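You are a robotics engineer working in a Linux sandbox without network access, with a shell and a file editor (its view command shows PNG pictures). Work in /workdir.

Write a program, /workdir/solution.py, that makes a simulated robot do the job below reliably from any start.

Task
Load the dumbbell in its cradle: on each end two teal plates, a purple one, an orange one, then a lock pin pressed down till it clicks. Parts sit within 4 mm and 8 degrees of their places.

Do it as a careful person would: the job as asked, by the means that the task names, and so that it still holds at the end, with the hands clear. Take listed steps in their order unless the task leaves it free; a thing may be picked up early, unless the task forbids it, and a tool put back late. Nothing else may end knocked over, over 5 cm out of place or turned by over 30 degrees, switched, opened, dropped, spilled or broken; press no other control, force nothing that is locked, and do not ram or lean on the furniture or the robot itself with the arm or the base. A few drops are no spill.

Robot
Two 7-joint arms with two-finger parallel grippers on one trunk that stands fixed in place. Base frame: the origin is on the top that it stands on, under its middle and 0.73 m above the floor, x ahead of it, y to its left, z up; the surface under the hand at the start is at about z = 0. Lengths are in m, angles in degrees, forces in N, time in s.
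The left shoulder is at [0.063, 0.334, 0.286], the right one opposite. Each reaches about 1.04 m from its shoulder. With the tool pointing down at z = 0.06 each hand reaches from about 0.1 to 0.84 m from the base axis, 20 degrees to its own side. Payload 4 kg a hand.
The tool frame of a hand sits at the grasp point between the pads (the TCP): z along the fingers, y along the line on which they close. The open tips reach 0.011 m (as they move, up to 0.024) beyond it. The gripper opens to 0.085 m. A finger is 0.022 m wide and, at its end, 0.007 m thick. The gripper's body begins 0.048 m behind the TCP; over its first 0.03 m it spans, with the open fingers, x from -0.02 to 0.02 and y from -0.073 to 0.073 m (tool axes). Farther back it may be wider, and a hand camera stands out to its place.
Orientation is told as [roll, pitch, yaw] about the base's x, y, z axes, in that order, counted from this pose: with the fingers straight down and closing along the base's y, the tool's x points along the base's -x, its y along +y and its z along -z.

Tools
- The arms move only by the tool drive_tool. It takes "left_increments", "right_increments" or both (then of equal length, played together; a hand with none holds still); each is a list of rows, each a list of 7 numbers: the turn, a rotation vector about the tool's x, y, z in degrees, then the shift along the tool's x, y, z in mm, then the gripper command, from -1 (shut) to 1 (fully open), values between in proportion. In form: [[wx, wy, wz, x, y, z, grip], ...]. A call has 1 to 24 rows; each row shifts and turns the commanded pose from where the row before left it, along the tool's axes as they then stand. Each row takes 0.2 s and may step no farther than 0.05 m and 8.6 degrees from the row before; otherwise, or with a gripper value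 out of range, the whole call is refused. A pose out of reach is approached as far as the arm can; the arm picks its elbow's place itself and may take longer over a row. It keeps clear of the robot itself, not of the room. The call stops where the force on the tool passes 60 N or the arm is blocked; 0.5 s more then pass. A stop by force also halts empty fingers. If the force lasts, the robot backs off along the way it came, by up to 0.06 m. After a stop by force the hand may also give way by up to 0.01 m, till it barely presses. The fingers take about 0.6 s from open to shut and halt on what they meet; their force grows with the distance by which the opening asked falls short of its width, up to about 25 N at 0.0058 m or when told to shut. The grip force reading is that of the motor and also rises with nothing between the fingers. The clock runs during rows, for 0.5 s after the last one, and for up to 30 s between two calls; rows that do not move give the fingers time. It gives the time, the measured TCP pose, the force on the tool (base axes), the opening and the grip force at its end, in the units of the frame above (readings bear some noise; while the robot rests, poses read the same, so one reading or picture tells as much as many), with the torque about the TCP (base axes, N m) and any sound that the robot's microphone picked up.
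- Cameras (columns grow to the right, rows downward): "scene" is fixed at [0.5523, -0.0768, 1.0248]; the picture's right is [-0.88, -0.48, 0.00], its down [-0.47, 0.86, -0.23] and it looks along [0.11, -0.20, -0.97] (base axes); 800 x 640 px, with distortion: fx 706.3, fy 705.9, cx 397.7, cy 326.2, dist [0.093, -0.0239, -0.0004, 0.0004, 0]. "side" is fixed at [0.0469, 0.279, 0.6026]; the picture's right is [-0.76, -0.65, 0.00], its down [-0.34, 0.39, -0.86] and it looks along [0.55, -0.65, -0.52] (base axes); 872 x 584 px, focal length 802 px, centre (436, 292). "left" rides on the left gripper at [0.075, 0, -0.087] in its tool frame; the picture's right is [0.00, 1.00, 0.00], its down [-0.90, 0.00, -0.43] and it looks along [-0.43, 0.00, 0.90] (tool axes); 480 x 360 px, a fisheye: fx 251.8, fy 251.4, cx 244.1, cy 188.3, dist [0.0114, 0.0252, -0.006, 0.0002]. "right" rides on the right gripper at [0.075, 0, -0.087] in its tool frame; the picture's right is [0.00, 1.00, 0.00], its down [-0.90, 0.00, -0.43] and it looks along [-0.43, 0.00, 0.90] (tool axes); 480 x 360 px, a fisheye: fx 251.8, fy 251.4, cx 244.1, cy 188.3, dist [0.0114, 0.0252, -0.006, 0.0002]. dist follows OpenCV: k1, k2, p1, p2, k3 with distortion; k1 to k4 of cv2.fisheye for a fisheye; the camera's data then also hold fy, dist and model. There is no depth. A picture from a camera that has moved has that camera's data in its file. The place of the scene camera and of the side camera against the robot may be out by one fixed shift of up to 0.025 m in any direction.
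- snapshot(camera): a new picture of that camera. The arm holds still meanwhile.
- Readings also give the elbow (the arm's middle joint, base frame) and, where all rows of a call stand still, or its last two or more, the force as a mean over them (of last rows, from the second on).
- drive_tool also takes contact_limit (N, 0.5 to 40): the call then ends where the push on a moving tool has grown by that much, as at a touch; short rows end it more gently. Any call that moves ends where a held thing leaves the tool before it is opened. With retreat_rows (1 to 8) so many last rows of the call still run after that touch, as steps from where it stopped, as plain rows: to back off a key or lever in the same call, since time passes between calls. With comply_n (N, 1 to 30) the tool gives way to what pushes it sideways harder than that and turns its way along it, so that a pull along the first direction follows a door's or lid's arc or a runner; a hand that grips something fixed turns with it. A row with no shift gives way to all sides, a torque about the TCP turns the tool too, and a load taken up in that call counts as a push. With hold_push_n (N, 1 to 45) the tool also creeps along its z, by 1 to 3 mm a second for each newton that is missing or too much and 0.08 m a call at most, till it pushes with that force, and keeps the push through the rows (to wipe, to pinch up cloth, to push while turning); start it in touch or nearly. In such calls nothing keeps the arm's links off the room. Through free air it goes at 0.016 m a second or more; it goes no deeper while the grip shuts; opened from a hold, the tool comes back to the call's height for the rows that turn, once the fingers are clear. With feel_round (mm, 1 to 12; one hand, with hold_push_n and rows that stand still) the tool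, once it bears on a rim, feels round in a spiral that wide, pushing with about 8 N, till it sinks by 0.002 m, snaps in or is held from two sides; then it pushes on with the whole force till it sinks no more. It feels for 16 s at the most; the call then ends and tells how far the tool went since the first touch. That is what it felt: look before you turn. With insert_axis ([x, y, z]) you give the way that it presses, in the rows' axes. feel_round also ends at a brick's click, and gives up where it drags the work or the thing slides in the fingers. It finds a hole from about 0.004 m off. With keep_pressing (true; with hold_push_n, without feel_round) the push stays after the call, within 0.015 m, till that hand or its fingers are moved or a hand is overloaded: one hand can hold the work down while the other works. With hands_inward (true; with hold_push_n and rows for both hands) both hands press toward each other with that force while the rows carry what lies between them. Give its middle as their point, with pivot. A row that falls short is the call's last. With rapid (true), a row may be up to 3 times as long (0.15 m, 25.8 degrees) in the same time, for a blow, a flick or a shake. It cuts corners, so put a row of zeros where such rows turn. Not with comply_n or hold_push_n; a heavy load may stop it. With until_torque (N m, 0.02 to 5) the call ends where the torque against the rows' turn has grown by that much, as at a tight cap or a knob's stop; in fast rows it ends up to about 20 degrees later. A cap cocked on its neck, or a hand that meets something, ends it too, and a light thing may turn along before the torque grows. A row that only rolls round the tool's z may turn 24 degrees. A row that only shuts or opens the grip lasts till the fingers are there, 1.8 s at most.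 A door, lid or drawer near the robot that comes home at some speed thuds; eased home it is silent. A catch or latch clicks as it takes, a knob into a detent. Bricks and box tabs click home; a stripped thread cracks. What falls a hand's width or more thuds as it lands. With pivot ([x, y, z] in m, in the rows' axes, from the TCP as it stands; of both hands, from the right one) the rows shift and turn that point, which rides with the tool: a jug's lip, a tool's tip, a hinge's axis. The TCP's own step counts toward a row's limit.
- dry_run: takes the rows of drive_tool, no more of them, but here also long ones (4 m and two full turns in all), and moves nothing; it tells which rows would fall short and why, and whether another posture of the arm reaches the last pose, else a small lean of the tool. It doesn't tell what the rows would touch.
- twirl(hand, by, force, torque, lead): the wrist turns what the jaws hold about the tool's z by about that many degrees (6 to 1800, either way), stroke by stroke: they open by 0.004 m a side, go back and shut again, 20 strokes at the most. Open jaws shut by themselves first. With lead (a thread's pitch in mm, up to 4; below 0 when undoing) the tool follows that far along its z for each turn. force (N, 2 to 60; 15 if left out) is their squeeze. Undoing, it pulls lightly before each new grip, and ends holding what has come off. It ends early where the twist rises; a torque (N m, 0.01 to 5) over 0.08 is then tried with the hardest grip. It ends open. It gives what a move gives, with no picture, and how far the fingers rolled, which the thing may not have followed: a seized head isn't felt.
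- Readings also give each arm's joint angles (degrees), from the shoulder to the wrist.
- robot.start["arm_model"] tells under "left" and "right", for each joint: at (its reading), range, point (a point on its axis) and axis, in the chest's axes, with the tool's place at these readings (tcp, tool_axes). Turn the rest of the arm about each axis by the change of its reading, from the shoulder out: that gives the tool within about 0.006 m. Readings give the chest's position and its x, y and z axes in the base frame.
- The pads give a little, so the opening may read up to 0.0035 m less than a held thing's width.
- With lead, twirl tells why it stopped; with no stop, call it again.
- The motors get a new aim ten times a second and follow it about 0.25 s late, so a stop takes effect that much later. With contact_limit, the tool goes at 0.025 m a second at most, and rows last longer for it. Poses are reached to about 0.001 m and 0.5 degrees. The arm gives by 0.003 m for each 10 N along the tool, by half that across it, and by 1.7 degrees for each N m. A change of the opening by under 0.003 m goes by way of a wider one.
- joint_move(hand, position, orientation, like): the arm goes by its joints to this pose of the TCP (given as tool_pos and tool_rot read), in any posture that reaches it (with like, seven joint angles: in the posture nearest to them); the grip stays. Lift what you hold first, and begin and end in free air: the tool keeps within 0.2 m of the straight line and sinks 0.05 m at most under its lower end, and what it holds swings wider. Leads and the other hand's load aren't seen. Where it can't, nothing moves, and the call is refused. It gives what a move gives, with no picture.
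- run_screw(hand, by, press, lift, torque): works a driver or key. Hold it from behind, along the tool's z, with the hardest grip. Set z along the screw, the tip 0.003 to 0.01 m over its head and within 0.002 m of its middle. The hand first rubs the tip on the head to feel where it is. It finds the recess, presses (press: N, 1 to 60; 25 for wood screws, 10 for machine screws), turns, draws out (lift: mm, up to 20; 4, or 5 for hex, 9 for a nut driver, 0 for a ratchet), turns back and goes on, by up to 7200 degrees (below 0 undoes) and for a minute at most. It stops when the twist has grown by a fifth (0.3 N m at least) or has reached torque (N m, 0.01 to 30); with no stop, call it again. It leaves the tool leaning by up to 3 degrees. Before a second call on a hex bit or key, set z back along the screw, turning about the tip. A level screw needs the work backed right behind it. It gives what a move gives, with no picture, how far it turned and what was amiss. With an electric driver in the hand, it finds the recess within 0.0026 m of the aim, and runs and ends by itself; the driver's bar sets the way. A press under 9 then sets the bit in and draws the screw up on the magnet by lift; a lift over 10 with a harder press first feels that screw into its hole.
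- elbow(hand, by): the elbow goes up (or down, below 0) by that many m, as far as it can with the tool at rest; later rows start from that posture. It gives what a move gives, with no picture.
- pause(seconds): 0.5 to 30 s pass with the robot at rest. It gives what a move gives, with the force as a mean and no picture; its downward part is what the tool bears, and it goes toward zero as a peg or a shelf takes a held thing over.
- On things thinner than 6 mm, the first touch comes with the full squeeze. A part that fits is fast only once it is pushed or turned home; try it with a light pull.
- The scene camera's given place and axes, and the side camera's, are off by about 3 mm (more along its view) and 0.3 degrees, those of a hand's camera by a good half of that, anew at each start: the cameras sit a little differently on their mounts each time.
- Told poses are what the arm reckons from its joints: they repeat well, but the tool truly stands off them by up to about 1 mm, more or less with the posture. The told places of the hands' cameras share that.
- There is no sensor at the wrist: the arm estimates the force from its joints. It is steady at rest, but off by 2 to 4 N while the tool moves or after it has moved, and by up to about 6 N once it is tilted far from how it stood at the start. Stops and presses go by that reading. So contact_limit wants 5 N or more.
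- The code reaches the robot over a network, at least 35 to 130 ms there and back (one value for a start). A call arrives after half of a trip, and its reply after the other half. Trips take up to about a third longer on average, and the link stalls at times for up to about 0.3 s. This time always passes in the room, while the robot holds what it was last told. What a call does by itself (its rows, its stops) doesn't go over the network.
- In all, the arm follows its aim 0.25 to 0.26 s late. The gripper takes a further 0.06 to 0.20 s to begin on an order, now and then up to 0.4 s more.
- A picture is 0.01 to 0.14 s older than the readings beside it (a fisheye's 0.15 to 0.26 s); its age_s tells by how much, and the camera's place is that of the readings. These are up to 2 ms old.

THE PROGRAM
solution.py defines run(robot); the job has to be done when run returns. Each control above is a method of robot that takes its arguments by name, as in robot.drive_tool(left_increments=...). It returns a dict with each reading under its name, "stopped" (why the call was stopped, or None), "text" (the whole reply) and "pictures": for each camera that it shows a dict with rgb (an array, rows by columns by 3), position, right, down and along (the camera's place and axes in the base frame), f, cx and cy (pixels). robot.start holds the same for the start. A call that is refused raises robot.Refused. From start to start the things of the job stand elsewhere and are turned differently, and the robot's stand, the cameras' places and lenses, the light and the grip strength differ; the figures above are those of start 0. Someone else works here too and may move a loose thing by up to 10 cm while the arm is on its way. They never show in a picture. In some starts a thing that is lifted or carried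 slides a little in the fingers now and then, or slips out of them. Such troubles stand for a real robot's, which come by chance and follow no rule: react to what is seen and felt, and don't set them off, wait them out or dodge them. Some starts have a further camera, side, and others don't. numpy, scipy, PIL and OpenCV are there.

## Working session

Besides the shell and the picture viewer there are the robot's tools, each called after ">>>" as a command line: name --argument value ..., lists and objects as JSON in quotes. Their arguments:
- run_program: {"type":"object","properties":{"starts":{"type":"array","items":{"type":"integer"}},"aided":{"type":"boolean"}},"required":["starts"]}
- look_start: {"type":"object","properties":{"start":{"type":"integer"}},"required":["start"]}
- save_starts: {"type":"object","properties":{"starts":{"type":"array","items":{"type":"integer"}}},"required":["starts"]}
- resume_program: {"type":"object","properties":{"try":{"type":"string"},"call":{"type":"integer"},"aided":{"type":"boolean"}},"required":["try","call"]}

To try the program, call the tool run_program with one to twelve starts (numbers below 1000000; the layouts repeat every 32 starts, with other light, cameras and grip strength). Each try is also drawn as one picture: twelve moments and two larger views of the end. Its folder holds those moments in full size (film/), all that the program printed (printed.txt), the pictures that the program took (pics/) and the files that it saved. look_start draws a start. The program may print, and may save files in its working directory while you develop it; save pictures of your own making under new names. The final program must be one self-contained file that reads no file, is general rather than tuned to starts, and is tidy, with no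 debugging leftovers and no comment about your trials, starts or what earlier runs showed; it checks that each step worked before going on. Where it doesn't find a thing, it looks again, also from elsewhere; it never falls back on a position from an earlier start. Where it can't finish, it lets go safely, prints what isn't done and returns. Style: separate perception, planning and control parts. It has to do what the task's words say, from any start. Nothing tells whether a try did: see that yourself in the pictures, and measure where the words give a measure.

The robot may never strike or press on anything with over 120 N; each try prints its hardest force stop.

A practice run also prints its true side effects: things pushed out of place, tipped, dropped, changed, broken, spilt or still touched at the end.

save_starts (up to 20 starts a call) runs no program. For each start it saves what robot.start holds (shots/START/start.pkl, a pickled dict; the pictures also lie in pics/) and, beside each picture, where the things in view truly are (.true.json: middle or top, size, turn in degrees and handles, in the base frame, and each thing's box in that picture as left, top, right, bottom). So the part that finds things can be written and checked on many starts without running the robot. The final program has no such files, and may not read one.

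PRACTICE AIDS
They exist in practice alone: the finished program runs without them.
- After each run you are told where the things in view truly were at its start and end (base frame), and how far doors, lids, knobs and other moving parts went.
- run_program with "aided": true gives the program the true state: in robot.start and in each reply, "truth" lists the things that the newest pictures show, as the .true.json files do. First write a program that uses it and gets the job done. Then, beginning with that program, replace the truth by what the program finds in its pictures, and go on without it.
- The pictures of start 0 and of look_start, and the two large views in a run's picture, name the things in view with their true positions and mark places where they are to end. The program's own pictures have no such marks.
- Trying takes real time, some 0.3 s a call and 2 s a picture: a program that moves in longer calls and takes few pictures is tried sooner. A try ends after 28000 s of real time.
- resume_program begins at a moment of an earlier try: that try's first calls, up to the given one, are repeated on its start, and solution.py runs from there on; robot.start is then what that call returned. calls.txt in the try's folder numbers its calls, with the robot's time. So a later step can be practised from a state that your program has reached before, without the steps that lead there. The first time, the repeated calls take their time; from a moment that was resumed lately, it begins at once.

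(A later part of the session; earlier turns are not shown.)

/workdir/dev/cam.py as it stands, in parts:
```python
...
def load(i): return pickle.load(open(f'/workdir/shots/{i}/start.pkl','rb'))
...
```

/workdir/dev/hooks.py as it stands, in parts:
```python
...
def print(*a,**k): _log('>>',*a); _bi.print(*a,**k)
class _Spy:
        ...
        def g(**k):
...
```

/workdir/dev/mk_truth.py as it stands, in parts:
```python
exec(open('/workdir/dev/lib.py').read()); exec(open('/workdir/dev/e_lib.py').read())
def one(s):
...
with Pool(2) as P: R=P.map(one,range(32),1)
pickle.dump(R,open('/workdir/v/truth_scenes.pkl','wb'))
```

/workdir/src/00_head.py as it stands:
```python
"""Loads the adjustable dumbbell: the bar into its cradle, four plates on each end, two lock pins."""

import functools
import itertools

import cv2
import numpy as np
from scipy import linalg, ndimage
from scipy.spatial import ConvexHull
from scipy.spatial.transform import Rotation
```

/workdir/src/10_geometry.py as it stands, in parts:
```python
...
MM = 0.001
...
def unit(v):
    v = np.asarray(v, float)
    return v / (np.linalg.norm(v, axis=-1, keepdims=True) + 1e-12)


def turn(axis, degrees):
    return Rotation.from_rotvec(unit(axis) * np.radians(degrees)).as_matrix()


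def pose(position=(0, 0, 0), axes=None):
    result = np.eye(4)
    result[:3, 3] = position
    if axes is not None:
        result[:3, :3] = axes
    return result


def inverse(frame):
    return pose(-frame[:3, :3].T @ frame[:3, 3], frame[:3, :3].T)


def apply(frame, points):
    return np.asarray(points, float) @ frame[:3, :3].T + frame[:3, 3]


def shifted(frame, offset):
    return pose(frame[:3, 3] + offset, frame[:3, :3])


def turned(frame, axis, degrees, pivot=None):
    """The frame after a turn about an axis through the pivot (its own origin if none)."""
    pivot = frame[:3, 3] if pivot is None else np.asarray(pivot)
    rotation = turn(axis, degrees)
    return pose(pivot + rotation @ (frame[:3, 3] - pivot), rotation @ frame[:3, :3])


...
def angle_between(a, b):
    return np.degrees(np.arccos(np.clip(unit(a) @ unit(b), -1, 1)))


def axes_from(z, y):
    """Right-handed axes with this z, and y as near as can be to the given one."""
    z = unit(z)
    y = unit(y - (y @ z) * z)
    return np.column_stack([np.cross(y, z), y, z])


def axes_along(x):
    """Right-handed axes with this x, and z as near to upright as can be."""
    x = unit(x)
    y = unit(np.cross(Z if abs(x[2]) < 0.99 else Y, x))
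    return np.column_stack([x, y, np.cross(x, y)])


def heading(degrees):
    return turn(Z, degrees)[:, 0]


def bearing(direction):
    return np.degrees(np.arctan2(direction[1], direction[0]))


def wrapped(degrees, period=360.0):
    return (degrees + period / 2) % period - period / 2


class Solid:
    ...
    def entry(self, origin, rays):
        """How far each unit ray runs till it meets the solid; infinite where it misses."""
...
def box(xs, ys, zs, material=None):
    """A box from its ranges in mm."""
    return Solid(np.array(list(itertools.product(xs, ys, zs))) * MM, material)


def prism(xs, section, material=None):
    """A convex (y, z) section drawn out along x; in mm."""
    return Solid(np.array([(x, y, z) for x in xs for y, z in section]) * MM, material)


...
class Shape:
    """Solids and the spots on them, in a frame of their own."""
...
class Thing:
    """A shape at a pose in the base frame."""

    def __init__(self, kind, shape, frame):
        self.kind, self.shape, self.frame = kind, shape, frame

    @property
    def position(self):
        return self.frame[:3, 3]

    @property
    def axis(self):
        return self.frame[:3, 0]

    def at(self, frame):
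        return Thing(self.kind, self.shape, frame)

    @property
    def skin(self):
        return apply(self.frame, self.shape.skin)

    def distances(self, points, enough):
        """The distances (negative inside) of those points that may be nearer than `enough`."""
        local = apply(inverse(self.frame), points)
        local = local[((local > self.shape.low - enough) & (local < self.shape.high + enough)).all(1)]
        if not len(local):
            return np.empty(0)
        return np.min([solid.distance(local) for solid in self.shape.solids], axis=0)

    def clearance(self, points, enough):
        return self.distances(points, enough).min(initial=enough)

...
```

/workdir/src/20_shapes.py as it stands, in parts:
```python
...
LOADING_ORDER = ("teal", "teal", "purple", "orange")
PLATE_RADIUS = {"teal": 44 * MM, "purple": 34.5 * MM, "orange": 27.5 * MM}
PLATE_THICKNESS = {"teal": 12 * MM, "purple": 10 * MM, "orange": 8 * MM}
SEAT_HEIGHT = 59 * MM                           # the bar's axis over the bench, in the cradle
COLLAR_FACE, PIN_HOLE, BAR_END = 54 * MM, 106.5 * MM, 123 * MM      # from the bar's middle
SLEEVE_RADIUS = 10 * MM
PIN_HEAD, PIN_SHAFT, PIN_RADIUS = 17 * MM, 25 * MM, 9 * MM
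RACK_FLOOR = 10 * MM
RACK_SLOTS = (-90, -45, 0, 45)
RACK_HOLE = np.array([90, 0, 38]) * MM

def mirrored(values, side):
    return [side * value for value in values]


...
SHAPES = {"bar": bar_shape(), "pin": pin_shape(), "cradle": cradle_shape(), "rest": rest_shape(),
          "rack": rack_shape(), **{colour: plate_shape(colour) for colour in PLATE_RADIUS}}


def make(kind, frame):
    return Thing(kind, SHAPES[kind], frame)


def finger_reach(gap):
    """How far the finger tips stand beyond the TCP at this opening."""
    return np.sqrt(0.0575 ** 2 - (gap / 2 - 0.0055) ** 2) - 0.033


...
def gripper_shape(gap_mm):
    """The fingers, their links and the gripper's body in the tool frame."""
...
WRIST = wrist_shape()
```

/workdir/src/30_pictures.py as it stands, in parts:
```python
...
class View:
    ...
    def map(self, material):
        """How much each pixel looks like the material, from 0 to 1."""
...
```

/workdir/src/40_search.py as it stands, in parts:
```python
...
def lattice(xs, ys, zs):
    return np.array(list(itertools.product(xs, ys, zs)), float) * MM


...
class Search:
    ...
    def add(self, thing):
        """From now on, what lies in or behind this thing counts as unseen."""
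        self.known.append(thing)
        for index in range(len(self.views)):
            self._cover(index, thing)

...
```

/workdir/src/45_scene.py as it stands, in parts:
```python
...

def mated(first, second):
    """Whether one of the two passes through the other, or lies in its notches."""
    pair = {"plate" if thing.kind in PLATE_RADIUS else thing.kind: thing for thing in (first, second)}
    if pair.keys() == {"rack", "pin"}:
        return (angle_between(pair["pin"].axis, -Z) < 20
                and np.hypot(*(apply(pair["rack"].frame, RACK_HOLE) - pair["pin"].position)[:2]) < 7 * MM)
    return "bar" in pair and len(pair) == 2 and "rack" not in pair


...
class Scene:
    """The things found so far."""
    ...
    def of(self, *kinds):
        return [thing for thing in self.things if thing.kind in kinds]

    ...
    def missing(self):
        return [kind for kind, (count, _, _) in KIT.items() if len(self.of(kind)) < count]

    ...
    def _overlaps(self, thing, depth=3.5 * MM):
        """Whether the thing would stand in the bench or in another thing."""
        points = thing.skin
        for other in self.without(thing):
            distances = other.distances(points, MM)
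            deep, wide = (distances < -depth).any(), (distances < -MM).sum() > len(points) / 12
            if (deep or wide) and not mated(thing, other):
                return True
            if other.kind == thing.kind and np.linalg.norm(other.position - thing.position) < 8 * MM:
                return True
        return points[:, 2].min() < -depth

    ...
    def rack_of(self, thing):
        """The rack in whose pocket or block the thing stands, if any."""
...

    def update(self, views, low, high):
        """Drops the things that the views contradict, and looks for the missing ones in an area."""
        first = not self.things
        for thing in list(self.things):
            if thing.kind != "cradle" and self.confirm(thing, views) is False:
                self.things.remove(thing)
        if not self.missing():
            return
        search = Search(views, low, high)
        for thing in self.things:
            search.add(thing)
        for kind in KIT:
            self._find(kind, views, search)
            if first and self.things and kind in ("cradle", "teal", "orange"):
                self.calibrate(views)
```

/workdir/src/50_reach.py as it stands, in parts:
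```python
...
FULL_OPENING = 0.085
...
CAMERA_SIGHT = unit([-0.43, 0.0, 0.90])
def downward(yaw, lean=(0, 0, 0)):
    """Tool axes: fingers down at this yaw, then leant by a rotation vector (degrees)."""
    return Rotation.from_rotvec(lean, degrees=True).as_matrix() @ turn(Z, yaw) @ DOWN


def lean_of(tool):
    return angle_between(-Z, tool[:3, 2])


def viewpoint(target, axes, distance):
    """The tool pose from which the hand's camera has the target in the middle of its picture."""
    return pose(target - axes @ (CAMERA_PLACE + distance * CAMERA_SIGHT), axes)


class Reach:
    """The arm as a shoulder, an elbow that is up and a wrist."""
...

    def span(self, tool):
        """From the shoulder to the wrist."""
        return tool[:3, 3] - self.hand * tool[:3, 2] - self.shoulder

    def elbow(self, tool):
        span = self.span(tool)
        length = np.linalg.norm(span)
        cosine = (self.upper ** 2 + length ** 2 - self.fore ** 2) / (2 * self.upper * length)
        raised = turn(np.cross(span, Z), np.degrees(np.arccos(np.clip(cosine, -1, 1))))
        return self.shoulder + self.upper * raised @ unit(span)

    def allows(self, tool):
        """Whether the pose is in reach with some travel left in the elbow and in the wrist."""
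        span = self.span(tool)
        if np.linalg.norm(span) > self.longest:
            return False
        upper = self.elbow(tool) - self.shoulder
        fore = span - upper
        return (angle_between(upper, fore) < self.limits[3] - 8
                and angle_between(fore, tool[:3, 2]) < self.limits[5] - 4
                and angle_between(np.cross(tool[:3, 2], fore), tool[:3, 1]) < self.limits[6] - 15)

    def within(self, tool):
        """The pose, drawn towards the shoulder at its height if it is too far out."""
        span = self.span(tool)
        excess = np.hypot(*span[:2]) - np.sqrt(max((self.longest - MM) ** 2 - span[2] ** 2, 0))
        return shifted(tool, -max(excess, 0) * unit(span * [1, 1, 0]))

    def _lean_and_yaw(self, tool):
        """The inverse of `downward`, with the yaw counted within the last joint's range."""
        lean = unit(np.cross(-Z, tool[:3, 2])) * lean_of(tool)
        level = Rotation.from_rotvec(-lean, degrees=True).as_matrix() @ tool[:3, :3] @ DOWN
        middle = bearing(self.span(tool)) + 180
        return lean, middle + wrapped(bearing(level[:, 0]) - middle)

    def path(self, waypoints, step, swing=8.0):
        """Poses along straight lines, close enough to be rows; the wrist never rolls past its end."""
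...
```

```bash
cd /workdir
python3 - <<'E'
import re
p='src/00_head.py';s=open(p).read()
s=s.replace("import itertools\n","import itertools\nfrom collections import namedtuple\n");open(p,'w').write(s)

p='src/50_reach.py';s=open(p).read()
a=s.index("    def within(");b=s.index("    def _lean_and_yaw")
s=s[:a]+'''    def effort(self, tool):
        """How awkward a pose is: 0 with the fingers down, at middle range and the wrist unrolled."""
        length = np.linalg.norm(self.span(tool))
        roll = wrapped(self._lean_and_yaw(tool)[1] - bearing(self.span(tool)) - 180)
        return ((lean_of(tool) / 25) ** 2 + (max(length - self.longest + 0.04, 0) / 0.02) ** 2
                + max(0.35 - length, 0) / 0.03 + (roll / 130) ** 4 - 0.2 * tool[1, 0])

    def within(self, tool):
        """The pose, leant as little as it takes to bring it into reach."""
        span = self.span(tool)
        way = np.sign(np.linalg.norm(span) - 0.7 * self.longest)
        leant = (turned(tool, np.cross(span, Z), way * lean) for lean in range(40))
        return next(filter(self.allows, leant), tool)

    def backed(self, tool, distance):
        """The pose drawn back along the fingers."""
        return self.within(shifted(tool, -distance * tool[:3, 2]))

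'''+s[b:]
open(p,'w').write(s)
E
cat > src/52_grasps.py <<'E'
# ======================================================================================
# Planning, part 2: how things are gripped and where they go
# ======================================================================================

# stance: the tool in the thing's frame as it lies; hold: the same once the pads have closed.
Grasp = namedtuple("Grasp", "stance hold width opening cost")

FINGER_HALF_WIDTH = 11 * MM
RELEASE_PLAY = 7 * MM


def pinches(thing, centre, closing, approach, width, seats, cost=0.0, settled=None):
    """Grasps whose pads close along one direction while the fingers point along another.

    A seat is: how far (mm) the pads' middle stands beside the centre, how far their tips reach
    past it, and a cost. `settled` is the frame into which the closing pads tip the thing.
    """
    settled = thing.frame if settled is None else settled
    for (side, depth, seat_cost), flip in itertools.product(seats, (1, -1)):
        axes = axes_from(approach, flip * closing)
        tool = pose(centre + axes @ [flip * side * MM, 0, depth * MM - finger_reach(width)], axes)
        stance, hold = inverse(thing.frame) @ tool, inverse(settled) @ tool
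        swing = 2 * np.linalg.norm(stance[:3, 3] - hold[:3, 3])
        for play, play_cost in ((15 * MM, 0), (9 * MM, 1)):
            yield Grasp(stance, hold, width, min(width + play + swing, FULL_OPENING), cost + seat_cost + play_cost)


def plate_grasps(plate):
    """By the faces, clear of the bore. A plate can be tipped a little in its pocket to reach it."""
    foot = plate.position - PLATE_RADIUS[plate.kind] * Z
    for tip in (0, -5, 5):
        settled = turned(plate.frame, np.cross(Z, plate.axis), tip, foot)
        axis = settled[:3, 0]
        for spin in range(-50, 51, 10):
            yield from pinches(plate, settled[:3, 3], axis, turn(axis, spin) @ -axes_along(axis)[:, 2],
                               PLATE_THICKNESS[plate.kind], [(0, -14.5, 0)], abs(tip) / 2, settled)


def bar_grasps(bar):
    """By the handle, from any side of it."""
    seats = [(0, 16, 0), (0, 11, 0.5), (0, 7.5, 1.5), (0, 5, 3)]
    for spin in range(-65, 66, 5):
        _, across, up = (turn(bar.axis, spin) @ axes_along(bar.axis)).T
        yield from pinches(bar, bar.position, across, -up, 2 * HANDLE_RADIUS, seats)


def pin_grasps(pin):
    """By the head: an upright pin from above, a lying one with the corners of leaning pads."""
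    if is_upright(pin):
        seats = [(side, depth, cost) for side in (-4.5, 4.5) for depth, cost in ((11, 0), (5.5, 0.5))]
        for yaw, lean in itertools.product(range(0, 180, 15), (0, -15, 15)):
            closing = turn(pin.axis, yaw) @ axes_along(pin.axis)[:, 1]
            yield from pinches(pin, pin.position, closing, turn(closing, lean) @ pin.axis, 2 * PIN_RADIUS, seats)
        return
    for roll, lean in itertools.product((0, -15, 15, -30, 30), (-15, 0, 15, 30, 40, 50)):
        _, closing, up = (turn(pin.axis, roll) @ axes_along(pin.axis)).T
        sine, cosine = np.sin(np.radians(lean)), np.cos(np.radians(lean))
        corner = np.sign(lean) * FINGER_HALF_WIDTH / MM
        seats = [(corner - dip * sine + along * cosine, dip * cosine + along * sine, (6 - dip) + abs(along) / 3)
                 for dip in (6, 3.5) for along in (0, -4, 4)]
        yield from pinches(pin, pin.position, closing, sine * pin.axis - cosine * up, 2 * PIN_RADIUS,
                           [(-side, depth, cost) for side, depth, cost in seats], abs(roll) / 15)


def rack_grasps(rack):
    """By the block at its end."""
    for lean in (0, -15, 15, -30, 30):
        yield from pinches(rack, apply(rack.frame, RACK_HOLE) - 12 * MM * Z, rack.frame[:3, 1],
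                           turn(rack.frame[:3, 1], lean) @ -Z, RACK_BLOCK, [(0, 9, 0), (0, 3, 1)])


def grasps_for(thing):
    return {"bar": bar_grasps, "pin": pin_grasps, "rack": rack_grasps}.get(thing.kind, plate_grasps)(thing)


class Berth:
    """Where a thing goes: the seats that will do, and the way in, in the frame of a host.

    lead: how far before its seat the thing is lined up; slack: how far short of its seat it may be
    let go; force: the push at which the way in counts as blocked.
    """

    def __init__(self, host, seats, inward, lead, slack, force):
        self.host, self.seats, self.inward = host, np.array(seats), np.asarray(inward, float)
        self.lead, self.slack, self.force = lead, slack, force

    def frame(self, seat, short=0.0):
        return self.host.frame @ shifted(seat, -short * self.inward)


def spun(position, directions, step):
    """Frames at a position with x along each direction, at all spins about it."""
    return [pose(position, turn(direction, spin) @ axes_along(direction))
            for direction in directions for spin in range(0, 360, step)]


def cradle_berth(cradle, rolls=(0,)):
    """The cradle's notches. A bar that is rolled sits higher in them."""
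    rise = 6 * MM if any(rolls) else 0
    seats = [pose((SEAT_HEIGHT + rise) * Z, turn(Z, yaw) @ turn(X, roll)) for yaw in (0, 180) for roll in rolls]
    return Berth(cradle, seats, -Z, 28 * MM, 3 * MM + rise, 8)


def sleeve_berth(bar, end, index):
    middle, thickness = plate_place(index), PLATE_THICKNESS[LOADING_ORDER[index]]
    room = BAR_END - middle
    return Berth(bar, spun(end * middle * X, (X, -X), 10), -end * X,
                 room + thickness / 2 + 9 * MM, room - thickness / 2 - 3 * MM, 15)


def hole_berth(host, mouth, slack):
    return Berth(host, spun(mouth + PIN_HEAD / 2 * Z, [-Z], 15), -Z, PIN_SHAFT + 8 * MM, slack, 8)


def bench_berth(seats):
    return Berth(BENCH, seats, -Z, 25 * MM, 4 * MM, 8)
E
cat > src/54_planner.py <<'E'
# ======================================================================================
# Planning, part 3: motions that keep clear of everything
# ======================================================================================

Placement = namedtuple("Placement", "berth seat short")
Transfer = namedtuple("Transfer", "thing grasp placement")
Haul = namedtuple("Haul", "rack grasp goal")
Stroke = namedtuple("Stroke", "thing opening start end")

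HOVER, RETREAT, LIFT = 70 * MM, 60 * MM, 30 * MM
TRAVEL_MARGIN = 16 * MM
STRADDLE_OPENING = 28 * MM

# The room behind the cradle in which the leaflet leans, in the cradle's frame.
BACKDROP = Shape([prism((-420, 420), [(-42, 0), (-217, 270), (-400, 270), (-400, 0)])])


@functools.lru_cache(maxsize=None)
def hand_skin(gap_mm):
    return np.vstack([gripper_shape(gap_mm).skin, WRIST.skin])


class Planner:
    """Plans among a set of things. Close work keeps the margin; chance varies the choices."""

    def __init__(self, reach, things, margin, chance=lambda: 0.0):
        self.reach, self.things, self.margin, self.chance = reach, list(things), margin, chance
        cradles = [thing for thing in things if thing.kind == "cradle"]
        self.obstacles = [BENCH, *things, *(Thing("backdrop", BACKDROP, cradle.frame) for cradle in cradles)]

    def supposing(self, gone=(), added=()):
        things = [thing for thing in self.things if thing not in gone]
        return Planner(self.reach, [*things, *added], self.margin, self.chance)

    def _touched(self, points, margin, ignored=()):
        """The obstacles that come nearer to the points than the margin."""
        points = points[np.argsort(points[:, 2])]
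        low, high = points.min(0) - margin, points.max(0) + margin
        for obstacle in self.obstacles:
            least, most = obstacle.bounds
            if obstacle not in ignored and (least < high).all() and (most > low).all():
                below = points[:np.searchsorted(points[:, 2], most[2] + margin)]
                if obstacle.clearance(below, margin + MM) < margin:
                    yield obstacle

    def _sweeps(self, skin, frames, margin, ignored=()):
        """Whether the points keep the margin in all the frames."""
        return not any(any(self._touched(apply(frame, skin), margin, ignored)) for frame in frames)

    def _passes(self, opening, *waypoints, ignored=()):
        """Whether the hand can go straight from pose to pose in close work."""
        tools = [waypoints[0], *self.reach.path(waypoints, 10 * MM)]
        return (all(map(self.reach.allows, waypoints))
                and self._sweeps(hand_skin(round(opening / MM)), tools, self.margin, ignored))

    def route(self, start, end, opening, load=None):
        """Waypoints up, across and down, as low as is safe. The load is a thing in the tool frame."""
        skin = hand_skin(round(opening / MM))
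        skin = skin if load is None else np.vstack([skin, load.skin])
        beside = [list(self._touched(apply(tool, skin), MM)) for tool in (start, end)]
        for height in np.arange(max(start[2, 3], end[2, 3]), 0.42, 15 * MM):
            ends = [self.reach.within(shifted(tool, (height - tool[2, 3]) * Z)) for tool in (start, end)]
            across = [ends[0], *map(self.reach.within, self.reach.path(ends, 40 * MM))]
            margin = np.clip(np.linalg.norm(ends[1][:3, 3] - ends[0][:3, 3]) / 2, MM, TRAVEL_MARGIN)
            if (all(map(self.reach.allows, across[1:]))
                    and self._sweeps(skin, [ends[0], *self.reach.path(across, 20 * MM)], margin)):
                legs = [self.reach.path(leg, 10 * MM) for leg in ((start, ends[0]), (end, ends[1]))]
                if all(self._sweeps(skin, leg, MM, near) for leg, near in zip(legs, beside)):
                    return [*across, end]
        return None

    def can_grip(self, thing, grasp):
        tool = thing.frame @ grasp.stance
        return (self._passes(grasp.width, tool, ignored=[thing])
                and self._passes(grasp.opening, tool, self.reach.backed(tool, HOVER)))

    def lifted(self, tool):
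        return self.reach.within(shifted(tool, LIFT * Z))

    def _is_vacant(self, thing, berth, seat):
        """Whether the thing itself can slide into the seat."""
        frames = [berth.frame(seat, short) for short in np.arange(3 * MM, berth.lead + 5 * MM, 5 * MM)]
        others = [obstacle for obstacle in self.obstacles if obstacle.kind in ("backdrop", berth.host.kind)]
        return self._sweeps(thing.shape.skin, frames, 0, [thing, *others])

    def placement(self, thing, grasp, berth, seat):
        """How far the hand can take the thing into the seat and still let go; None if not far enough."""
        def tool(short):
            return berth.frame(seat, short) @ grasp.hold

        opening = grasp.width + RELEASE_PLAY
        if not self._passes(grasp.width, tool(berth.lead), tool(berth.slack), ignored=[thing]):
            return None
        for short in np.arange(0, berth.slack + MM / 2, MM):
            if self._passes(opening, tool(short), ignored=[thing]):
                clear = self._passes(opening, tool(short), self.reach.backed(tool(short), RETREAT), ignored=[thing])
                return Placement(berth, seat, short) if clear else None
        return None

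    def _rated_seats(self, grasp, berth):
        tools = berth.host.frame @ berth.seats @ grasp.hold
        return [(self.reach.effort(shifted(tools[index], -berth.lead * berth.inward)), index)
                for index in np.flatnonzero(tools[:, 2, 2] < -np.cos(np.radians(66)))
                if self.reach.allows(tools[index])]

    def transfer(self, thing, berth):
        """The easiest way to take the thing to the berth, or None."""
        if not self._is_vacant(thing, berth, berth.seats[0]):
            return None
        grasps = [(grasp.cost + self.reach.effort(thing.frame @ grasp.stance) + self.chance(), grasp)
                  for grasp in grasps_for(thing) if self.reach.allows(thing.frame @ grasp.stance)]
        best, least = None, np.inf
        for cost, grasp in sorted(grasps, key=lambda entry: entry[0]):
            if cost > least:
                break
            seats = sorted(entry for entry in self._rated_seats(grasp, berth) if cost + entry[0] < least)
            if seats and self.can_grip(thing, grasp):
                for seat_cost, index in seats[:8]:
                    placement = self.placement(thing, grasp, berth, berth.seats[index])
                    if placement and self.carry(thing, grasp, self.lifted(thing.frame @ grasp.stance), placement):
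                        best, least = Transfer(thing, grasp, placement), cost + seat_cost - 0.1
                        break
        return best

    def carry(self, thing, grasp, start, placement):
        """The route of a held thing to where it is lined up."""
        berth = placement.berth
        end = berth.frame(placement.seat, berth.lead) @ grasp.hold
        return self.supposing([thing]).route(start, end, grasp.width, thing.at(inverse(grasp.hold)))

    def haul(self, rack, riders, goal):
        """Slides a rack, with what stands in it, straight to the goal."""
        shift = goal[:3, 3] - rack.position
        frames = [pose(share * shift) for share in np.linspace(0, 1, 13)[1:]]
        points = np.vstack([thing.skin for thing in (rack, *riders)])
        if not self._sweeps(points, frames, self.margin, [BENCH, rack, *riders]):
            return None
        for grasp in sorted(grasps_for(rack), key=lambda g: g.cost + self.reach.effort(rack.frame @ g.stance)):
            start, end = rack.frame @ grasp.stance, goal @ grasp.stance
            if (self.can_grip(rack, grasp)
                    and self._passes(grasp.opening, start, end, self.reach.backed(end, RETREAT),
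                                     ignored=[rack, *riders])):
                return Haul(rack, grasp, goal)
        return None

    def _stroke(self, thing, opening, pairs, ignored):
        for start, end in sorted(pairs, key=lambda pair: self.reach.effort(pair[0]) + self.chance()):
            if self._passes(opening, self.reach.backed(start, HOVER), start, end, ignored=ignored):
                return Stroke(thing, opening, start, end)
        return None

    def shove(self, bar, end, plates):
        """Pushes the plates of one end home with the sides of the fingers, astride the sleeve."""
        half = PLATE_THICKNESS[plates[-1].kind] / 2
        now, home = end * apply(inverse(bar.frame), plates[-1].position)[0], plate_place(len(plates) - 1)
        pairs = []
        for spin, flip in itertools.product(range(-40, 41, 10), (1, -1)):
            axes = turn(X, spin) @ axes_from(-Z, flip * Y)
            pairs.append([bar.frame @ pose(axes @ [0, 0, 7 * MM - finger_reach(STRADDLE_OPENING)]
                                           + end * (middle + half + FINGER_HALF_WIDTH) * X, axes)
                          for middle in (now + 9 * MM, home)])
        return self._stroke(plates[-1], STRADDLE_OPENING, pairs, plates)

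    def press(self, bar, end, pin):
        """Presses a pin down with the tips of the shut fingers, clear of the plates."""
        top = pin_mouth(end) + PIN_HEAD * Z + end * 4.5 * MM * X
        rise = apply(inverse(bar.frame), pin.position)[2] + PIN_HEAD / 2 - top[2]
        pairs = []
        for spin, flip in itertools.product((0, -8, 8, -16, 16), (1, -1)):
            axes = turn(X, spin) @ axes_from(-Z, flip * Y)
            pairs.append([bar.frame @ pose(top + above * Z - finger_reach(0) * axes[:, 2], axes)
                          for above in (rise + 8 * MM, 0)])
        return self._stroke(pin, 0.0, pairs, [pin])

    def vantage(self, target, yaw, slant, distance):
        """A clear pose from which the camera looks at the target, slanted towards its own side."""
        for less, farther in itertools.product((0, 8, 16, 24), (0, 0.04, 0.08)):
            axes = downward(yaw)
            axes = turn(axes[:, 1], angle_between(Z, CAMERA_SIGHT) - slant + less) @ axes
            for lean in range(0, 45, 5):
                outward = turn(np.cross(target - self.reach.shoulder, Z), lean)
                tool = viewpoint(target, outward @ axes, distance + farther)
                if self.reach.allows(tool):
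                    if self._sweeps(hand_skin(round(FULL_OPENING / MM)), [tool], TRAVEL_MARGIN):
                        return tool
                    break
        return None
E
cat > src/56_agenda.py <<'E'
# ======================================================================================
# Planning, part 4: what to do next
# ======================================================================================

MARGINS = (2.5 * MM, 1.2 * MM, 0.0)


class Agenda:
    """Chooses the next step from the state of the scene."""

    def __init__(self, reach, scene):
        self.reach, self.scene = reach, scene
        self.rack_homes = []
        self.setbacks = 0
        self._random = np.random.default_rng(0)

    def planner(self, margin=MARGINS[0]):
        return Planner(self.reach, self.scene.things, margin, lambda: min(self.setbacks, 3) * self._random.random())

    def next_step(self):
        """The first step that can be done, with as wide a margin as possible; None if there is none."""
        steps = (step for margin in MARGINS for step in self._options(self.planner(margin)))
        return next(filter(None, steps), None)

    def undone(self):
        """What is still to do, in words."""
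        if self.scene.missing():
            return [f"not found: {kind}" for kind in self.scene.missing()]
        dumbbell = Dumbbell(self.scene)
        left = [] if dumbbell.seated else ["the bar is not seated in the cradle"]
        for end, name in ENDS.items():
            left += [f"a {colour} plate is not on the {name} end"
                     for colour in LOADING_ORDER[len(dumbbell.plates(end)):]]
            if not dumbbell.in_order(end) or not dumbbell.is_tight(end):
                left.append(f"the plates on the {name} end are not in their places")
            if not dumbbell.is_locked(end):
                left.append(f"the {name} end is not locked")
        return left + ["a rack is not back in its place" for _ in self._strayed_racks()]

    def _options(self, planner):
        dumbbell = Dumbbell(self.scene)
        if not all(map(dumbbell.in_order, ENDS)):
            return
        for end in ENDS:
            if not dumbbell.is_tight(end):
                yield planner.shove(dumbbell.bar, end, dumbbell.plates(end))
                return
        loose_pins = [pin for pin in self.scene.of("pin") if pin not in map(dumbbell.pin, ENDS)]
        fewest = min(len(dumbbell.plates(end)) for end in ENDS)
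        if fewest < len(LOADING_ORDER):
            for pin in loose_pins:
                if (np.abs(apply(inverse(dumbbell.cradle.frame), pin.position)[:2]) < (0.165, 0.075)).all():
                    yield from self._parking(planner, pin)
            if dumbbell.seated:
                yield from self._clearing_for(self._loading, planner, loose_pins)
            else:
                yield from self._clearing_for(self._seating, planner, loose_pins)
            return
        for end in ENDS:
            if dumbbell.pin(end) and not dumbbell.is_locked(end):
                yield planner.press(dumbbell.bar, end, dumbbell.pin(end))
                return
        for end, pin in itertools.product(ENDS, loose_pins):
            if not dumbbell.pin(end) and is_upright(pin):
                yield planner.transfer(pin, hole_berth(dumbbell.bar, pin_mouth(end), 9 * MM))
        for pin in loose_pins:
            yield from self._parking(planner, pin)
        for rack, home in self._strayed_racks():
            yield planner.haul(rack, self.scene.riders(rack), home)

    def _clearing_for(self, options, planner, pins):
        """The options; failing those, the parking of a pin that stands in their way."""
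        yield from options(planner)
        for gone in (*([pin] for pin in pins), pins):
            if any(options(planner.supposing(gone))):
                for pin in gone:
                    yield from self._parking(planner, pin)

    def _seating(self, planner):
        """The bar into the cradle; if it lies too far rolled for that, a quarter turn at a time."""
        dumbbell = Dumbbell(self.scene)
        yield planner.transfer(dumbbell.bar, cradle_berth(dumbbell.cradle))
        if dumbbell.roll > 30:
            yield planner.transfer(dumbbell.bar, cradle_berth(dumbbell.cradle, (-90, 90))
                                   ) if dumbbell.roll > 100 or not dumbbell.in_cradle else None

    def _loading(self, planner):
        """The next plate onto the lighter end; if it is out of reach, its rack is drawn nearer."""
        dumbbell = Dumbbell(self.scene)
        end = min(ENDS, key=lambda end: len(dumbbell.plates(end)))
        index = len(dumbbell.plates(end))
        berth = sleeve_berth(dumbbell.bar, end, index)
        loaded = [plate for either in ENDS for plate in dumbbell.plates(either)]
        plates = sorted((plate for plate in self.scene.of(LOADING_ORDER[index]) if plate not in loaded),
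                        key=lambda plate: np.linalg.norm(plate.position - dumbbell.bar.position))
        for plate in plates:
            yield planner.transfer(plate, berth)
        for plate in plates:
            if self.scene.rack_of(plate):
                yield from self._fetching(planner, self.scene.rack_of(plate), plate, berth)

    def _fetching(self, planner, rack, plate, berth):
        """Hauls of a rack, shortest first, after which the plate is well within reach."""
        riders = self.scene.riders(rack)
        nearer = rack.axis * np.sign(rack.axis @ (self.reach.shoulder - rack.position))
        for spare, distance, skew in itertools.product((12 * MM, 3 * MM), np.arange(20, 131, 10) * MM, (0, -20, 20)):
            way = turn(Z, skew) @ nearer
            short = planner.supposing([rack, *riders], [thing.at(shifted(thing.frame, (distance - spare) * way))
                                                        for thing in (rack, *riders) if thing is not plate])
            moved = plate.at(shifted(plate.frame, (distance - spare) * way))
            if short.supposing(added=[moved]).transfer(moved, berth):
                yield planner.haul(rack, riders, shifted(rack.frame, distance * way))

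    def _parking(self, planner, pin):
        """The pin into the block of a rack; if it lies badly for that, to a free spot first."""
        if self.scene.rack_of(pin):
            return
        racks = [rack for rack in self.scene.of("rack")
                 if all(thing.kind != "pin" for thing in self.scene.riders(rack))]
        berths = [hole_berth(rack, RACK_HOLE, 12 * MM)
                  for rack in sorted(racks, key=lambda rack: np.linalg.norm(rack.position - self.reach.shoulder))]
        for berth in berths:
            yield planner.transfer(pin, berth)
        if not is_upright(pin):
            spot = self.free_spot(pin)
            ways = [heading(degrees) for degrees in range(0, 360, 45)]
            for way in sorted(ways, key=lambda way: angle_between(way, pin.axis)):
                laid = pin.at(pose(spot, axes_along(way)))
                if any(planner.supposing([pin], [laid]).transfer(laid, berth) for berth in berths):
                    yield planner.transfer(pin, bench_berth(spun(spot, [way], 15)))

    def free_spot(self, pin):
        """The place for a pin's head on the bench, before the cradle's ends, that has most room round it."""
        spots = apply(self.scene.one("cradle").frame,
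                      lattice((*range(-260, -179, 20), 180, 200), range(0, 121, 20), [PIN_RADIUS / MM]))
        room = [min(thing.clearance(spot[None], 70 * MM) for thing in self.scene.things) for spot in spots]
        return spots[np.argmax(room - 0.02 * np.linalg.norm(spots - pin.position, axis=1))]

    def _strayed_racks(self):
        """The racks that were hauled away, each with the frame that it came from."""
        for home in self.rack_homes:
            rack = min(self.scene.of("rack"), key=lambda rack: np.linalg.norm(rack.position - home[:3, 3]))
            if np.linalg.norm(rack.position - home[:3, 3]) > 12 * MM:
                yield rack, pose(home[:3, 3], rack.frame[:3, :3])
E
python3 - <<'E'
p='src/10_geometry.py';s=open(p).read()
s=s.replace('''    def distances(self, points, enough):''','''    @property
    def bounds(self):
        """The lowest and the highest corner of a box round it, along the base's axes."""
        middle = apply(self.frame, (self.shape.low + self.shape.high) / 2)
        half = np.abs(self.frame[:3, :3]) @ (self.shape.high - self.shape.low) / 2
        return middle - half, middle + half

    def distances(self, points, enough):''')
open(p,'w').write(s)
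p='src/20_shapes.py';s=open(p).read()
s=s.replace("SLEEVE_RADIUS = 10 * MM\n","SLEEVE_RADIUS, HANDLE_RADIUS = 10 * MM, 13 * MM\n").replace("RACK_FLOOR = 10 * MM\n","RACK_FLOOR, RACK_BLOCK = 10 * MM, 24 * MM\n")
s=s.replace('''def mirrored(''','''def plate_place(index):
    """How far from the bar's middle the middle of this plate belongs."""
    thicknesses = [PLATE_THICKNESS[colour] for colour in LOADING_ORDER[:index + 1]]
    return COLLAR_FACE + sum(thicknesses) - thicknesses[-1] / 2


def pin_mouth(end):
    """Where a pin enters this end of the bar, in the bar's frame."""
    return np.array([end * PIN_HOLE, 0, SLEEVE_RADIUS])


def mirrored(''')
s=s.replace('''def make(kind''','''BENCH = Thing("bench", Shape([box((-2000, 2000), (-2000, 2000), (-400, 0))]), pose())


def make(kind''').replace('''PLATE_RADIUS}}


BENCH''','''PLATE_RADIUS}}
BENCH''')
open(p,'w').write(s)
p='src/45_scene.py';s=open(p).read()
s=s.replace('''def mated(''','''def is_upright(pin):
    return angle_between(pin.axis, -Z) < 30


def mated(''')
s=s.replace('''            deep, wide = (distances < -depth).any(), (distances < -MM).sum() > len(points) / 12
''','''            deep = (distances < -depth).any()
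            wide = thing.kind != "pin" and (distances < -MM).sum() > len(points) / 12
''')
s=s.replace('''    def update(self''','''    def riders(self, rack):
        """The plates and pins that the rack carries."""
        return [thing for thing in self.of("pin", *PLATE_RADIUS)
                if (np.abs(apply(inverse(rack.frame), thing.position)) < rack.shape.high)[:2].all()]

    def update(self''')
open(p,'w').write(s)
E
cat > src/47_dumbbell.py <<'E'
ENDS = {-1: "near", 1: "far"}


class Dumbbell:
    """How far the dumbbell is put together, read from the scene."""

    def __init__(self, scene):
        self.scene, self.cradle, self.bar = scene, scene.one("cradle"), scene.one("bar")
        self.offset = apply(inverse(self.cradle.frame), self.bar.position) - SEAT_HEIGHT * Z
        self.roll = angle_between(self.bar.frame[:3, 2], Z)
        self.in_cradle = (np.abs(self.offset) < 12 * MM).all() and abs(self.bar.axis @ self.cradle.axis) > 0.99
        self.seated = self.in_cradle and self.roll < 8 and (np.abs(self.offset) < 3.5 * MM).all()

    def _local(self, thing):
        return apply(inverse(self.bar.frame), thing.position)

    def plates(self, end):
        """The plates on this end, from the collar outwards."""
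        places = {plate: self._local(plate) * [end, 1, 1] for plate in self.scene.of(*PLATE_RADIUS)}
        return sorted((plate for plate, (x, y, z) in places.items() if 0 < x < BAR_END and np.hypot(y, z) < 8 * MM),
                      key=lambda plate: places[plate][0])

    def in_order(self, end):
        colours = tuple(plate.kind for plate in self.plates(end))
        return colours == LOADING_ORDER[:len(colours)]

    def looseness(self, end):
        """How far the outermost plate stands off its place."""
        plates = self.plates(end)
        return end * self._local(plates[-1])[0] - plate_place(len(plates) - 1) if plates else 0.0

    def is_tight(self, end):
        return self.looseness(end) < 2 * MM

    def _pin_offset(self, pin, end):
        return self._local(pin) - pin_mouth(end) - PIN_HEAD / 2 * Z

    def pin(self, end):
        """The pin that stands in this end's hole, if any."""
        return next((pin for pin in self.scene.of("pin") if is_upright(pin)
                     and (np.abs(self._pin_offset(pin, end)) < [5 * MM, 5 * MM, PIN_SHAFT]).all()), None)

    def pin_rise(self, end):
        return self._pin_offset(self.pin(end), end)[2]

    def is_locked(self, end):
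        return self.pin(end) is not None and self.pin_rise(end) < 2 * MM
E
cat > dev/t_plan.py <<'E'
exec(open('/workdir/dev/lib.py').read())
import time
R=pickle.load(open('/workdir/v/truth_scenes.pkl','rb'))
def desc(r,t): 
    l,y=r._lean_and_yaw(t);return 'y%.0f l%.0f s%.0f'%(y,lean_of(t),np.linalg.norm(r.span(t))*1e3)
def one(a):
    s,sign=a
    sc=Scene();sc.things=[make(k,f) for k,f in R[s][0]]
    if not sc.of('rest'): sc.things.append(make('rest',pose([.54,-.285,0])))
    bar=sc.one('bar');t=R[s][1][0]
    if t>20: bar.frame=turned(bar.frame,bar.axis,sign*t)
    reach=Reach(load(s),'right');ag=Agenda(reach,sc);out=[];T0=time.time();here=pose([.4,-.3,.25],downward(180))
    for n in range(45):
        t0=time.time();st=None
        for m in MARGINS:
            st=next(filter(None,ag._options(ag.planner(m))),None)
            if st: break
        dt=time.time()-t0
        if st is None: break
        flag=(' M%.1f'%(m*1e3) if m<.002 else '')+(' [%.0fs]'%dt if dt>2.5 else '')
        P=ag.planner()
        if isinstance(st,Transfer):
            p=st.placement;a=st.thing.frame@st.grasp.stance;f=p.berth.frame(p.seat,p.short)
            if not P.route(here,reach.backed(a,HOVER),st.grasp.opening): flag+=' NOROUTE'
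            txt='%s>%s(%s|%s sh%.0f c%.1f)'%(st.thing.kind,p.berth.host.kind,desc(reach,a),desc(reach,f@st.grasp.hold),p.short*1e3,st.grasp.cost)
            here=reach.backed(f@st.grasp.hold,RETREAT)
            st.thing.frame=f
            if st.thing.kind=='pin' and p.berth.host.kind!='bench': st.thing.frame=p.berth.frame(p.seat,.005*(p.berth.host.kind=='bar'))
            if st.thing.kind=='bar' and Dumbbell(sc).seated: st.thing.frame=shifted(sc.one('cradle').frame,SEAT_HEIGHT*Z)
            if st.thing.kind in PLATE_RADIUS and not VERB and not flag and max(lean_of(a),lean_of(here))<15: txt=st.thing.kind[0]
        elif isinstance(st,Haul):
            d=st.goal[:3,3]-st.rack.position;txt='HAUL%s'%(d[:2]*1e3).round();a=st.rack.frame@st.grasp.stance
            if not P.route(here,reach.backed(a,HOVER),st.grasp.opening): flag+=' NOROUTE'
            if not ag.rack_homes: ag.rack_homes.append(st.rack.frame)
            for x in [*sc.riders(st.rack),st.rack]: x.frame=shifted(x.frame,d)
            here=reach.backed(shifted(a,d),RETREAT)
        else:
            if not P.route(here,reach.backed(st.start,HOVER),st.opening): flag+=' NOROUTE'
            D=Dumbbell(sc);here=reach.backed(st.end,HOVER);txt='.' if lean_of(st.start)<5 and not flag else '.(%s)'%desc(reach,st.start)
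            for e in ENDS:
                if st.thing in D.plates(e): st.thing.frame=shifted(st.thing.frame,-e*D.looseness(e)*D.bar.axis)
                if st.thing is D.pin(e): st.thing.frame=shifted(st.thing.frame,-D.pin_rise(e)*Z)
        out.append(txt+flag)
    print(s,sign,'t%.0f'%(time.time()-T0),'UNDONE %s'%ag.undone()[:2] if ag.undone() else 'ok',' '.join(out),flush=True)
VERB='-v' in sys.argv
S=[int(x) for x in sys.argv[1:] if x!='-v'] or range(32)
from multiprocessing import Pool
with Pool(2) as P: P.map(one,[(s,g) for s in S for g in ((1,-1) if R[s][1][0]>20 else (1,))],1)
E
export OMP_NUM_THREADS=1 OPENBLAS_NUM_THREADS=1; time timeout 500 python3 dev/t_plan.py 22 0 -v
```

```text
22 1 t5 ok bar>cradle(y177 l0 s525|y180 l0 s496 sh0 c0.0) teal>bar(y269 l0 s635|y270 l0 s427 sh20 c0.0) . teal>bar(y275 l0 s368|y270 l0 s580 sh20 c0.0) . teal>bar(y275 l20 s337|y270 l0 s416 sh20 c0.0) . teal>bar(y270 l21 s721|y270 l0 s591 sh20 c2.5) . purple>bar(y269 l0 s677|y270 l0 s406 sh20 c0.0) . purple>bar(y275 l10 s344|y270 l0 s602 sh20 c0.0) . orange>bar(y269 l10 s711|y270 l0 s397 sh20 c0.0) . orange>bar(y275 l30 s336|y270 l0 s611 sh20 c0.0) . pin>bar(y240 l0 s336|y180 l0 s396 sh0 c0.0) . pin>bar(y255 l0 s696|y180 l0 s608 sh0 c0.0) .
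0 1 t258 UNDONE ['a teal plate is not on the near end', 'a purple plate is not on the near end'] pin>bench(y168 l0 s410|y45 l0 s292 sh0 c0.0) [9s] bar>cradle(y178 l0 s502|y180 l0 s496 sh0 c0.0) [27s] teal>bar(y272 l0 s382|y270 l0 s427 sh20 c0.0) [21s] . pin>rack(y225 l40 s434|y272 l50 s428 sh11 c0.0) [45s]
real	4m18.617s
user	4m10.333s
sys	0m0.327s
```

```bash
cd /workdir; export OMP_NUM_THREADS=1 OPENBLAS_NUM_THREADS=1; python3 - <<'E'
p='src/10_geometry.py';s=open(p).read()
s=s.replace("np.clip(unit(a) @ unit(b), -1, 1)","np.clip((unit(a) * unit(b)).sum(-1), -1, 1)")
open(p,'w').write(s)
p='src/50_reach.py';s=open(p).read()
s=s.replace("angle_between(-Z, tool[:3, 2])","angle_between(-Z, tool[..., :3, 2])")
a=s.index("    def span(");b=s.index("    def within(")
s=s[:a]+'''    def span(self, tool):
        """From the shoulder to the wrist."""
        return tool[..., :3, 3] - self.hand * tool[..., :3, 2] - self.shoulder

    def effort(self, tools):
        """How awkward each pose is: about 0 with the fingers down at middle range, infinite out of reach."""
        span = self.span(tools)
        length, outward = np.linalg.norm(span, axis=-1, keepdims=True), unit(span)
        cosine = np.clip((self.upper ** 2 + length ** 2 - self.fore ** 2) / (2 * self.upper * length), -1, 1)
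        upper = self.upper * (cosine * outward + np.sqrt(1 - cosine ** 2) * unit(Z - outward[..., 2:] * outward))
        fore, fingers, length = span - upper, tools[..., :3, 2], length[..., 0]
        roll = angle_between(np.cross(fingers, fore), tools[..., :3, 1])
        allowed = ((length < self.longest) & (angle_between(upper, fore) < self.limits[3] - 8)
                   & (angle_between(fore, fingers) < self.limits[5] - 4) & (roll < self.limits[6] - 15))
        effort = ((lean_of(tools) / 25) ** 2 + (np.maximum(length - self.longest + 0.04, 0) / 0.02) ** 2
                  + np.maximum(0.35 - length, 0) / 0.03 + (roll / 130) ** 4 - 0.2 * tools[..., 1, 0])
        return np.where(allowed, effort, np.inf)

    def allows(self, tools):
        return np.isfinite(self.effort(np.asarray(tools))).all()

'''+s[b:]
open(p,'w').write(s)

p='src/54_planner.py';s=open(p).read()
a=s.index("    def _touched(");b=s.index("    def _sweeps(")
s=s[:a]+'''    def _touched(self, points, margin, ignored=()):
        """The obstacles that come nearer to the points than the margin."""
        coordinates = np.ascontiguousarray(points.T)
        for obstacle, (low, high) in self.obstacles.items():
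            if obstacle not in ignored:
                near = np.ones(len(points), bool)
                for values, least, most in zip(coordinates, low - margin, high + margin):
                    near &= (values > least) & (values < most)
                if near.any() and obstacle.clearance(points[near], margin + MM) < margin:
                    yield obstacle

'''+s[b:]
s=s.replace('''        cradles = [thing for thing in things if thing.kind == "cradle"]
        self.obstacles = [BENCH, *things, *(Thing("backdrop", BACKDROP, cradle.frame) for cradle in cradles)]
''','''        backdrops = [Thing("backdrop", BACKDROP, thing.frame) for thing in things if thing.kind == "cradle"]
        self.obstacles = {obstacle: obstacle.bounds for obstacle in (BENCH, *backdrops, *things)}
''')
s=s.replace('''        return (all(map(self.reach.allows, waypoints))
                and self._sweeps(hand_skin(round(opening / MM)), tools, self.margin, ignored))''','''        return self.reach.allows(waypoints) and self._sweeps(hand_skin(round(opening / MM)), tools, self.margin, ignored)''')
s=s.replace('''            if (all(map(self.reach.allows, across[1:]))
                    and self._sweeps(skin, [ends[0], *self.reach.path(across, 20 * MM)], margin)):''','''            if self.reach.allows(across[1:]) and self._sweeps(skin, [*ends, *self.reach.path(across, 20 * MM)], margin):''')
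s=s.replace("tool(berth.lead), tool(berth.slack), ignored","tool(berth.slack), tool(berth.lead), ignored")
a=s.index("    def _rated_seats(");b=s.index("    def carry(")
s=s[:a]+'''    def transfer(self, thing, berth):
        """The easiest way to take the thing to the berth, or None."""
        if not self._is_vacant(thing, berth, berth.seats[0]):
            return None
        grasps = list(grasps_for(thing))
        stances, holds = (np.array(frames) for frames in zip(*(grasp[:2] for grasp in grasps)))
        places = berth.host.frame @ berth.seats @ holds[:, None]
        lined_up = pose(-berth.lead * berth.host.frame[:3, :3] @ berth.inward) @ places
        costs = self.reach.effort(thing.frame @ stances) + [grasp.cost + self.chance() for grasp in grasps]
        costs = costs[:, None] + np.maximum(self.reach.effort(places), self.reach.effort(lined_up))
        costs[lean_of(places) > STEEPEST_LEAN] = np.inf
        gripped = set()
        while np.isfinite(costs.min()):
            chosen, seat = np.unravel_index(costs.argmin(), costs.shape)
            grasp = grasps[chosen]
            if chosen not in gripped and not self.can_grip(thing, grasp):
                costs[chosen] = np.inf
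                continue
            gripped.add(chosen)
            placement = self.placement(thing, grasp, berth, berth.seats[seat])
            if placement and self.carry(thing, grasp, self.lifted(thing.frame @ grasp.stance), placement):
                return Transfer(thing, grasp, placement)
            costs[(np.abs(places - places[chosen, seat]) < 0.02).all((2, 3))] = np.inf
        return None

'''+s[b:]
s=s.replace("TRAVEL_MARGIN = 16 * MM\n","TRAVEL_MARGIN = 16 * MM\nSTEEPEST_LEAN = 66\n")
open(p,'w').write(s)
p='src/56_agenda.py';s=open(p).read()
s=s.replace("hole_berth(rack, RACK_HOLE, 12 * MM)","hole_berth(rack, RACK_HOLE, 15 * MM)")
open(p,'w').write(s)
E
sed -i 's/^with Pool(2) as P: P.map(one,\(.*\),1)$/J=\1\nif len(J)==1:\n    import cProfile,pstats;cProfile.run("one(J[0])","\/tmp\/prof");pstats.Stats("\/tmp\/prof").sort_stats("cumtime").print_stats(22)\nelse:\n    with Pool(2) as P: P.map(one,J,1)/' dev/t_plan.py
time timeout 500 python3 dev/t_plan.py 0 -v | cut -c1-1500
```

```text
0 1 t76 UNDONE ['a teal plate is not on the near end', 'a purple plate is not on the near end'] pin>bench(y168 l0 s410|y45 l0 s292 sh0 c0.0) bar>cradle(y178 l0 s502|y180 l0 s496 sh0 c0.0) [6s] teal>bar(y272 l0 s382|y270 l10 s417 sh20 c0.0) [6s] . pin>rack(y225 l40 s434|y302 l50 s540 sh11 c0.0) [13s]
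Wed Dec 23 13:25:38 2026    /tmp/prof

         38346578 function calls (38276312 primitive calls) in 76.269 seconds

   Ordered by: cumulative time
   List reduced from 257 to 22 due to restriction <22>

   ncalls  tottime  percall  cumtime  percall filename:lineno(function)
        1    0.000    0.000   76.314   76.314 {built-in method builtins.exec}
        1    0.000    0.000   76.314   76.314 <string>:1(<module>)
        1    0.001    0.001   76.314   76.314 /workdir/dev/t_plan.py:6(one)
  6707/90    0.006    0.000   76.224    0.847 {built-in method builtins.next}
      109    0.001    0.000   76.201    0.699 /workdir/src/56_agenda.py:40(_options)
     1975    1.018    0.001   74.589    0.038 /workdir/src/54_planner.py:99(transfer)
      104    0.050    0.000   72.689    0.699 /workdir/src/56_agenda.py:114(_parking)
111371/47778    0.063    0.000   57.393    0.001 {built-in method builtins.any}
    49618    0.129    0.000   52.252    0.001 /workdir/src/54_planner.py:51(_passes)
    48267    0.147    0.000   51.110    0.001 /workdir/src/54_planner.py:71(can_grip)
    52081    0.070    0.000   44.021    0.001 /workdir/src/54_planner.py:47(_sweeps)
   111248    0.138    0.000   43.924    0.000 /workdir/src/54_planner.py:49(<genexpr>)
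       64    0.001    0.000   40.941    0.640 /workdir/src/56_agenda.py:71(_clearing_for)
   110537    6.332    0.000   40.353    0.000 /workdir/src/54_planner.py:36(_touched)
    86022    0.084    0.000   32.612    0.000 /workdir/src/10_geometry.py:242(clearance)
    86022    3.364    0.000   32.329    0.000 /workdir/src/10_geometry.py:234(distances)
  2148733   24.763    0.000   24.763    0.000 {method 'reduce' of 'numpy.ufunc' objects}
   397219    5.336    0.000   24.420    0.000 /workdir/src/10_geometry.py:111(distance)
   397337    0.171    0.000   19.084    0.000 {method 'max' of 'numpy.ndarray' objects}
    57327    2.598    0.000   15.929    0.000 /workdir/src/50_reach.py:43(effort)
      237    0.070    0.000   15.909    0.067 /workdir/src/56_agenda.py:129(<genexpr>)


real	1m17.194s
user	1m15.760s
sys	0m0.509s
```

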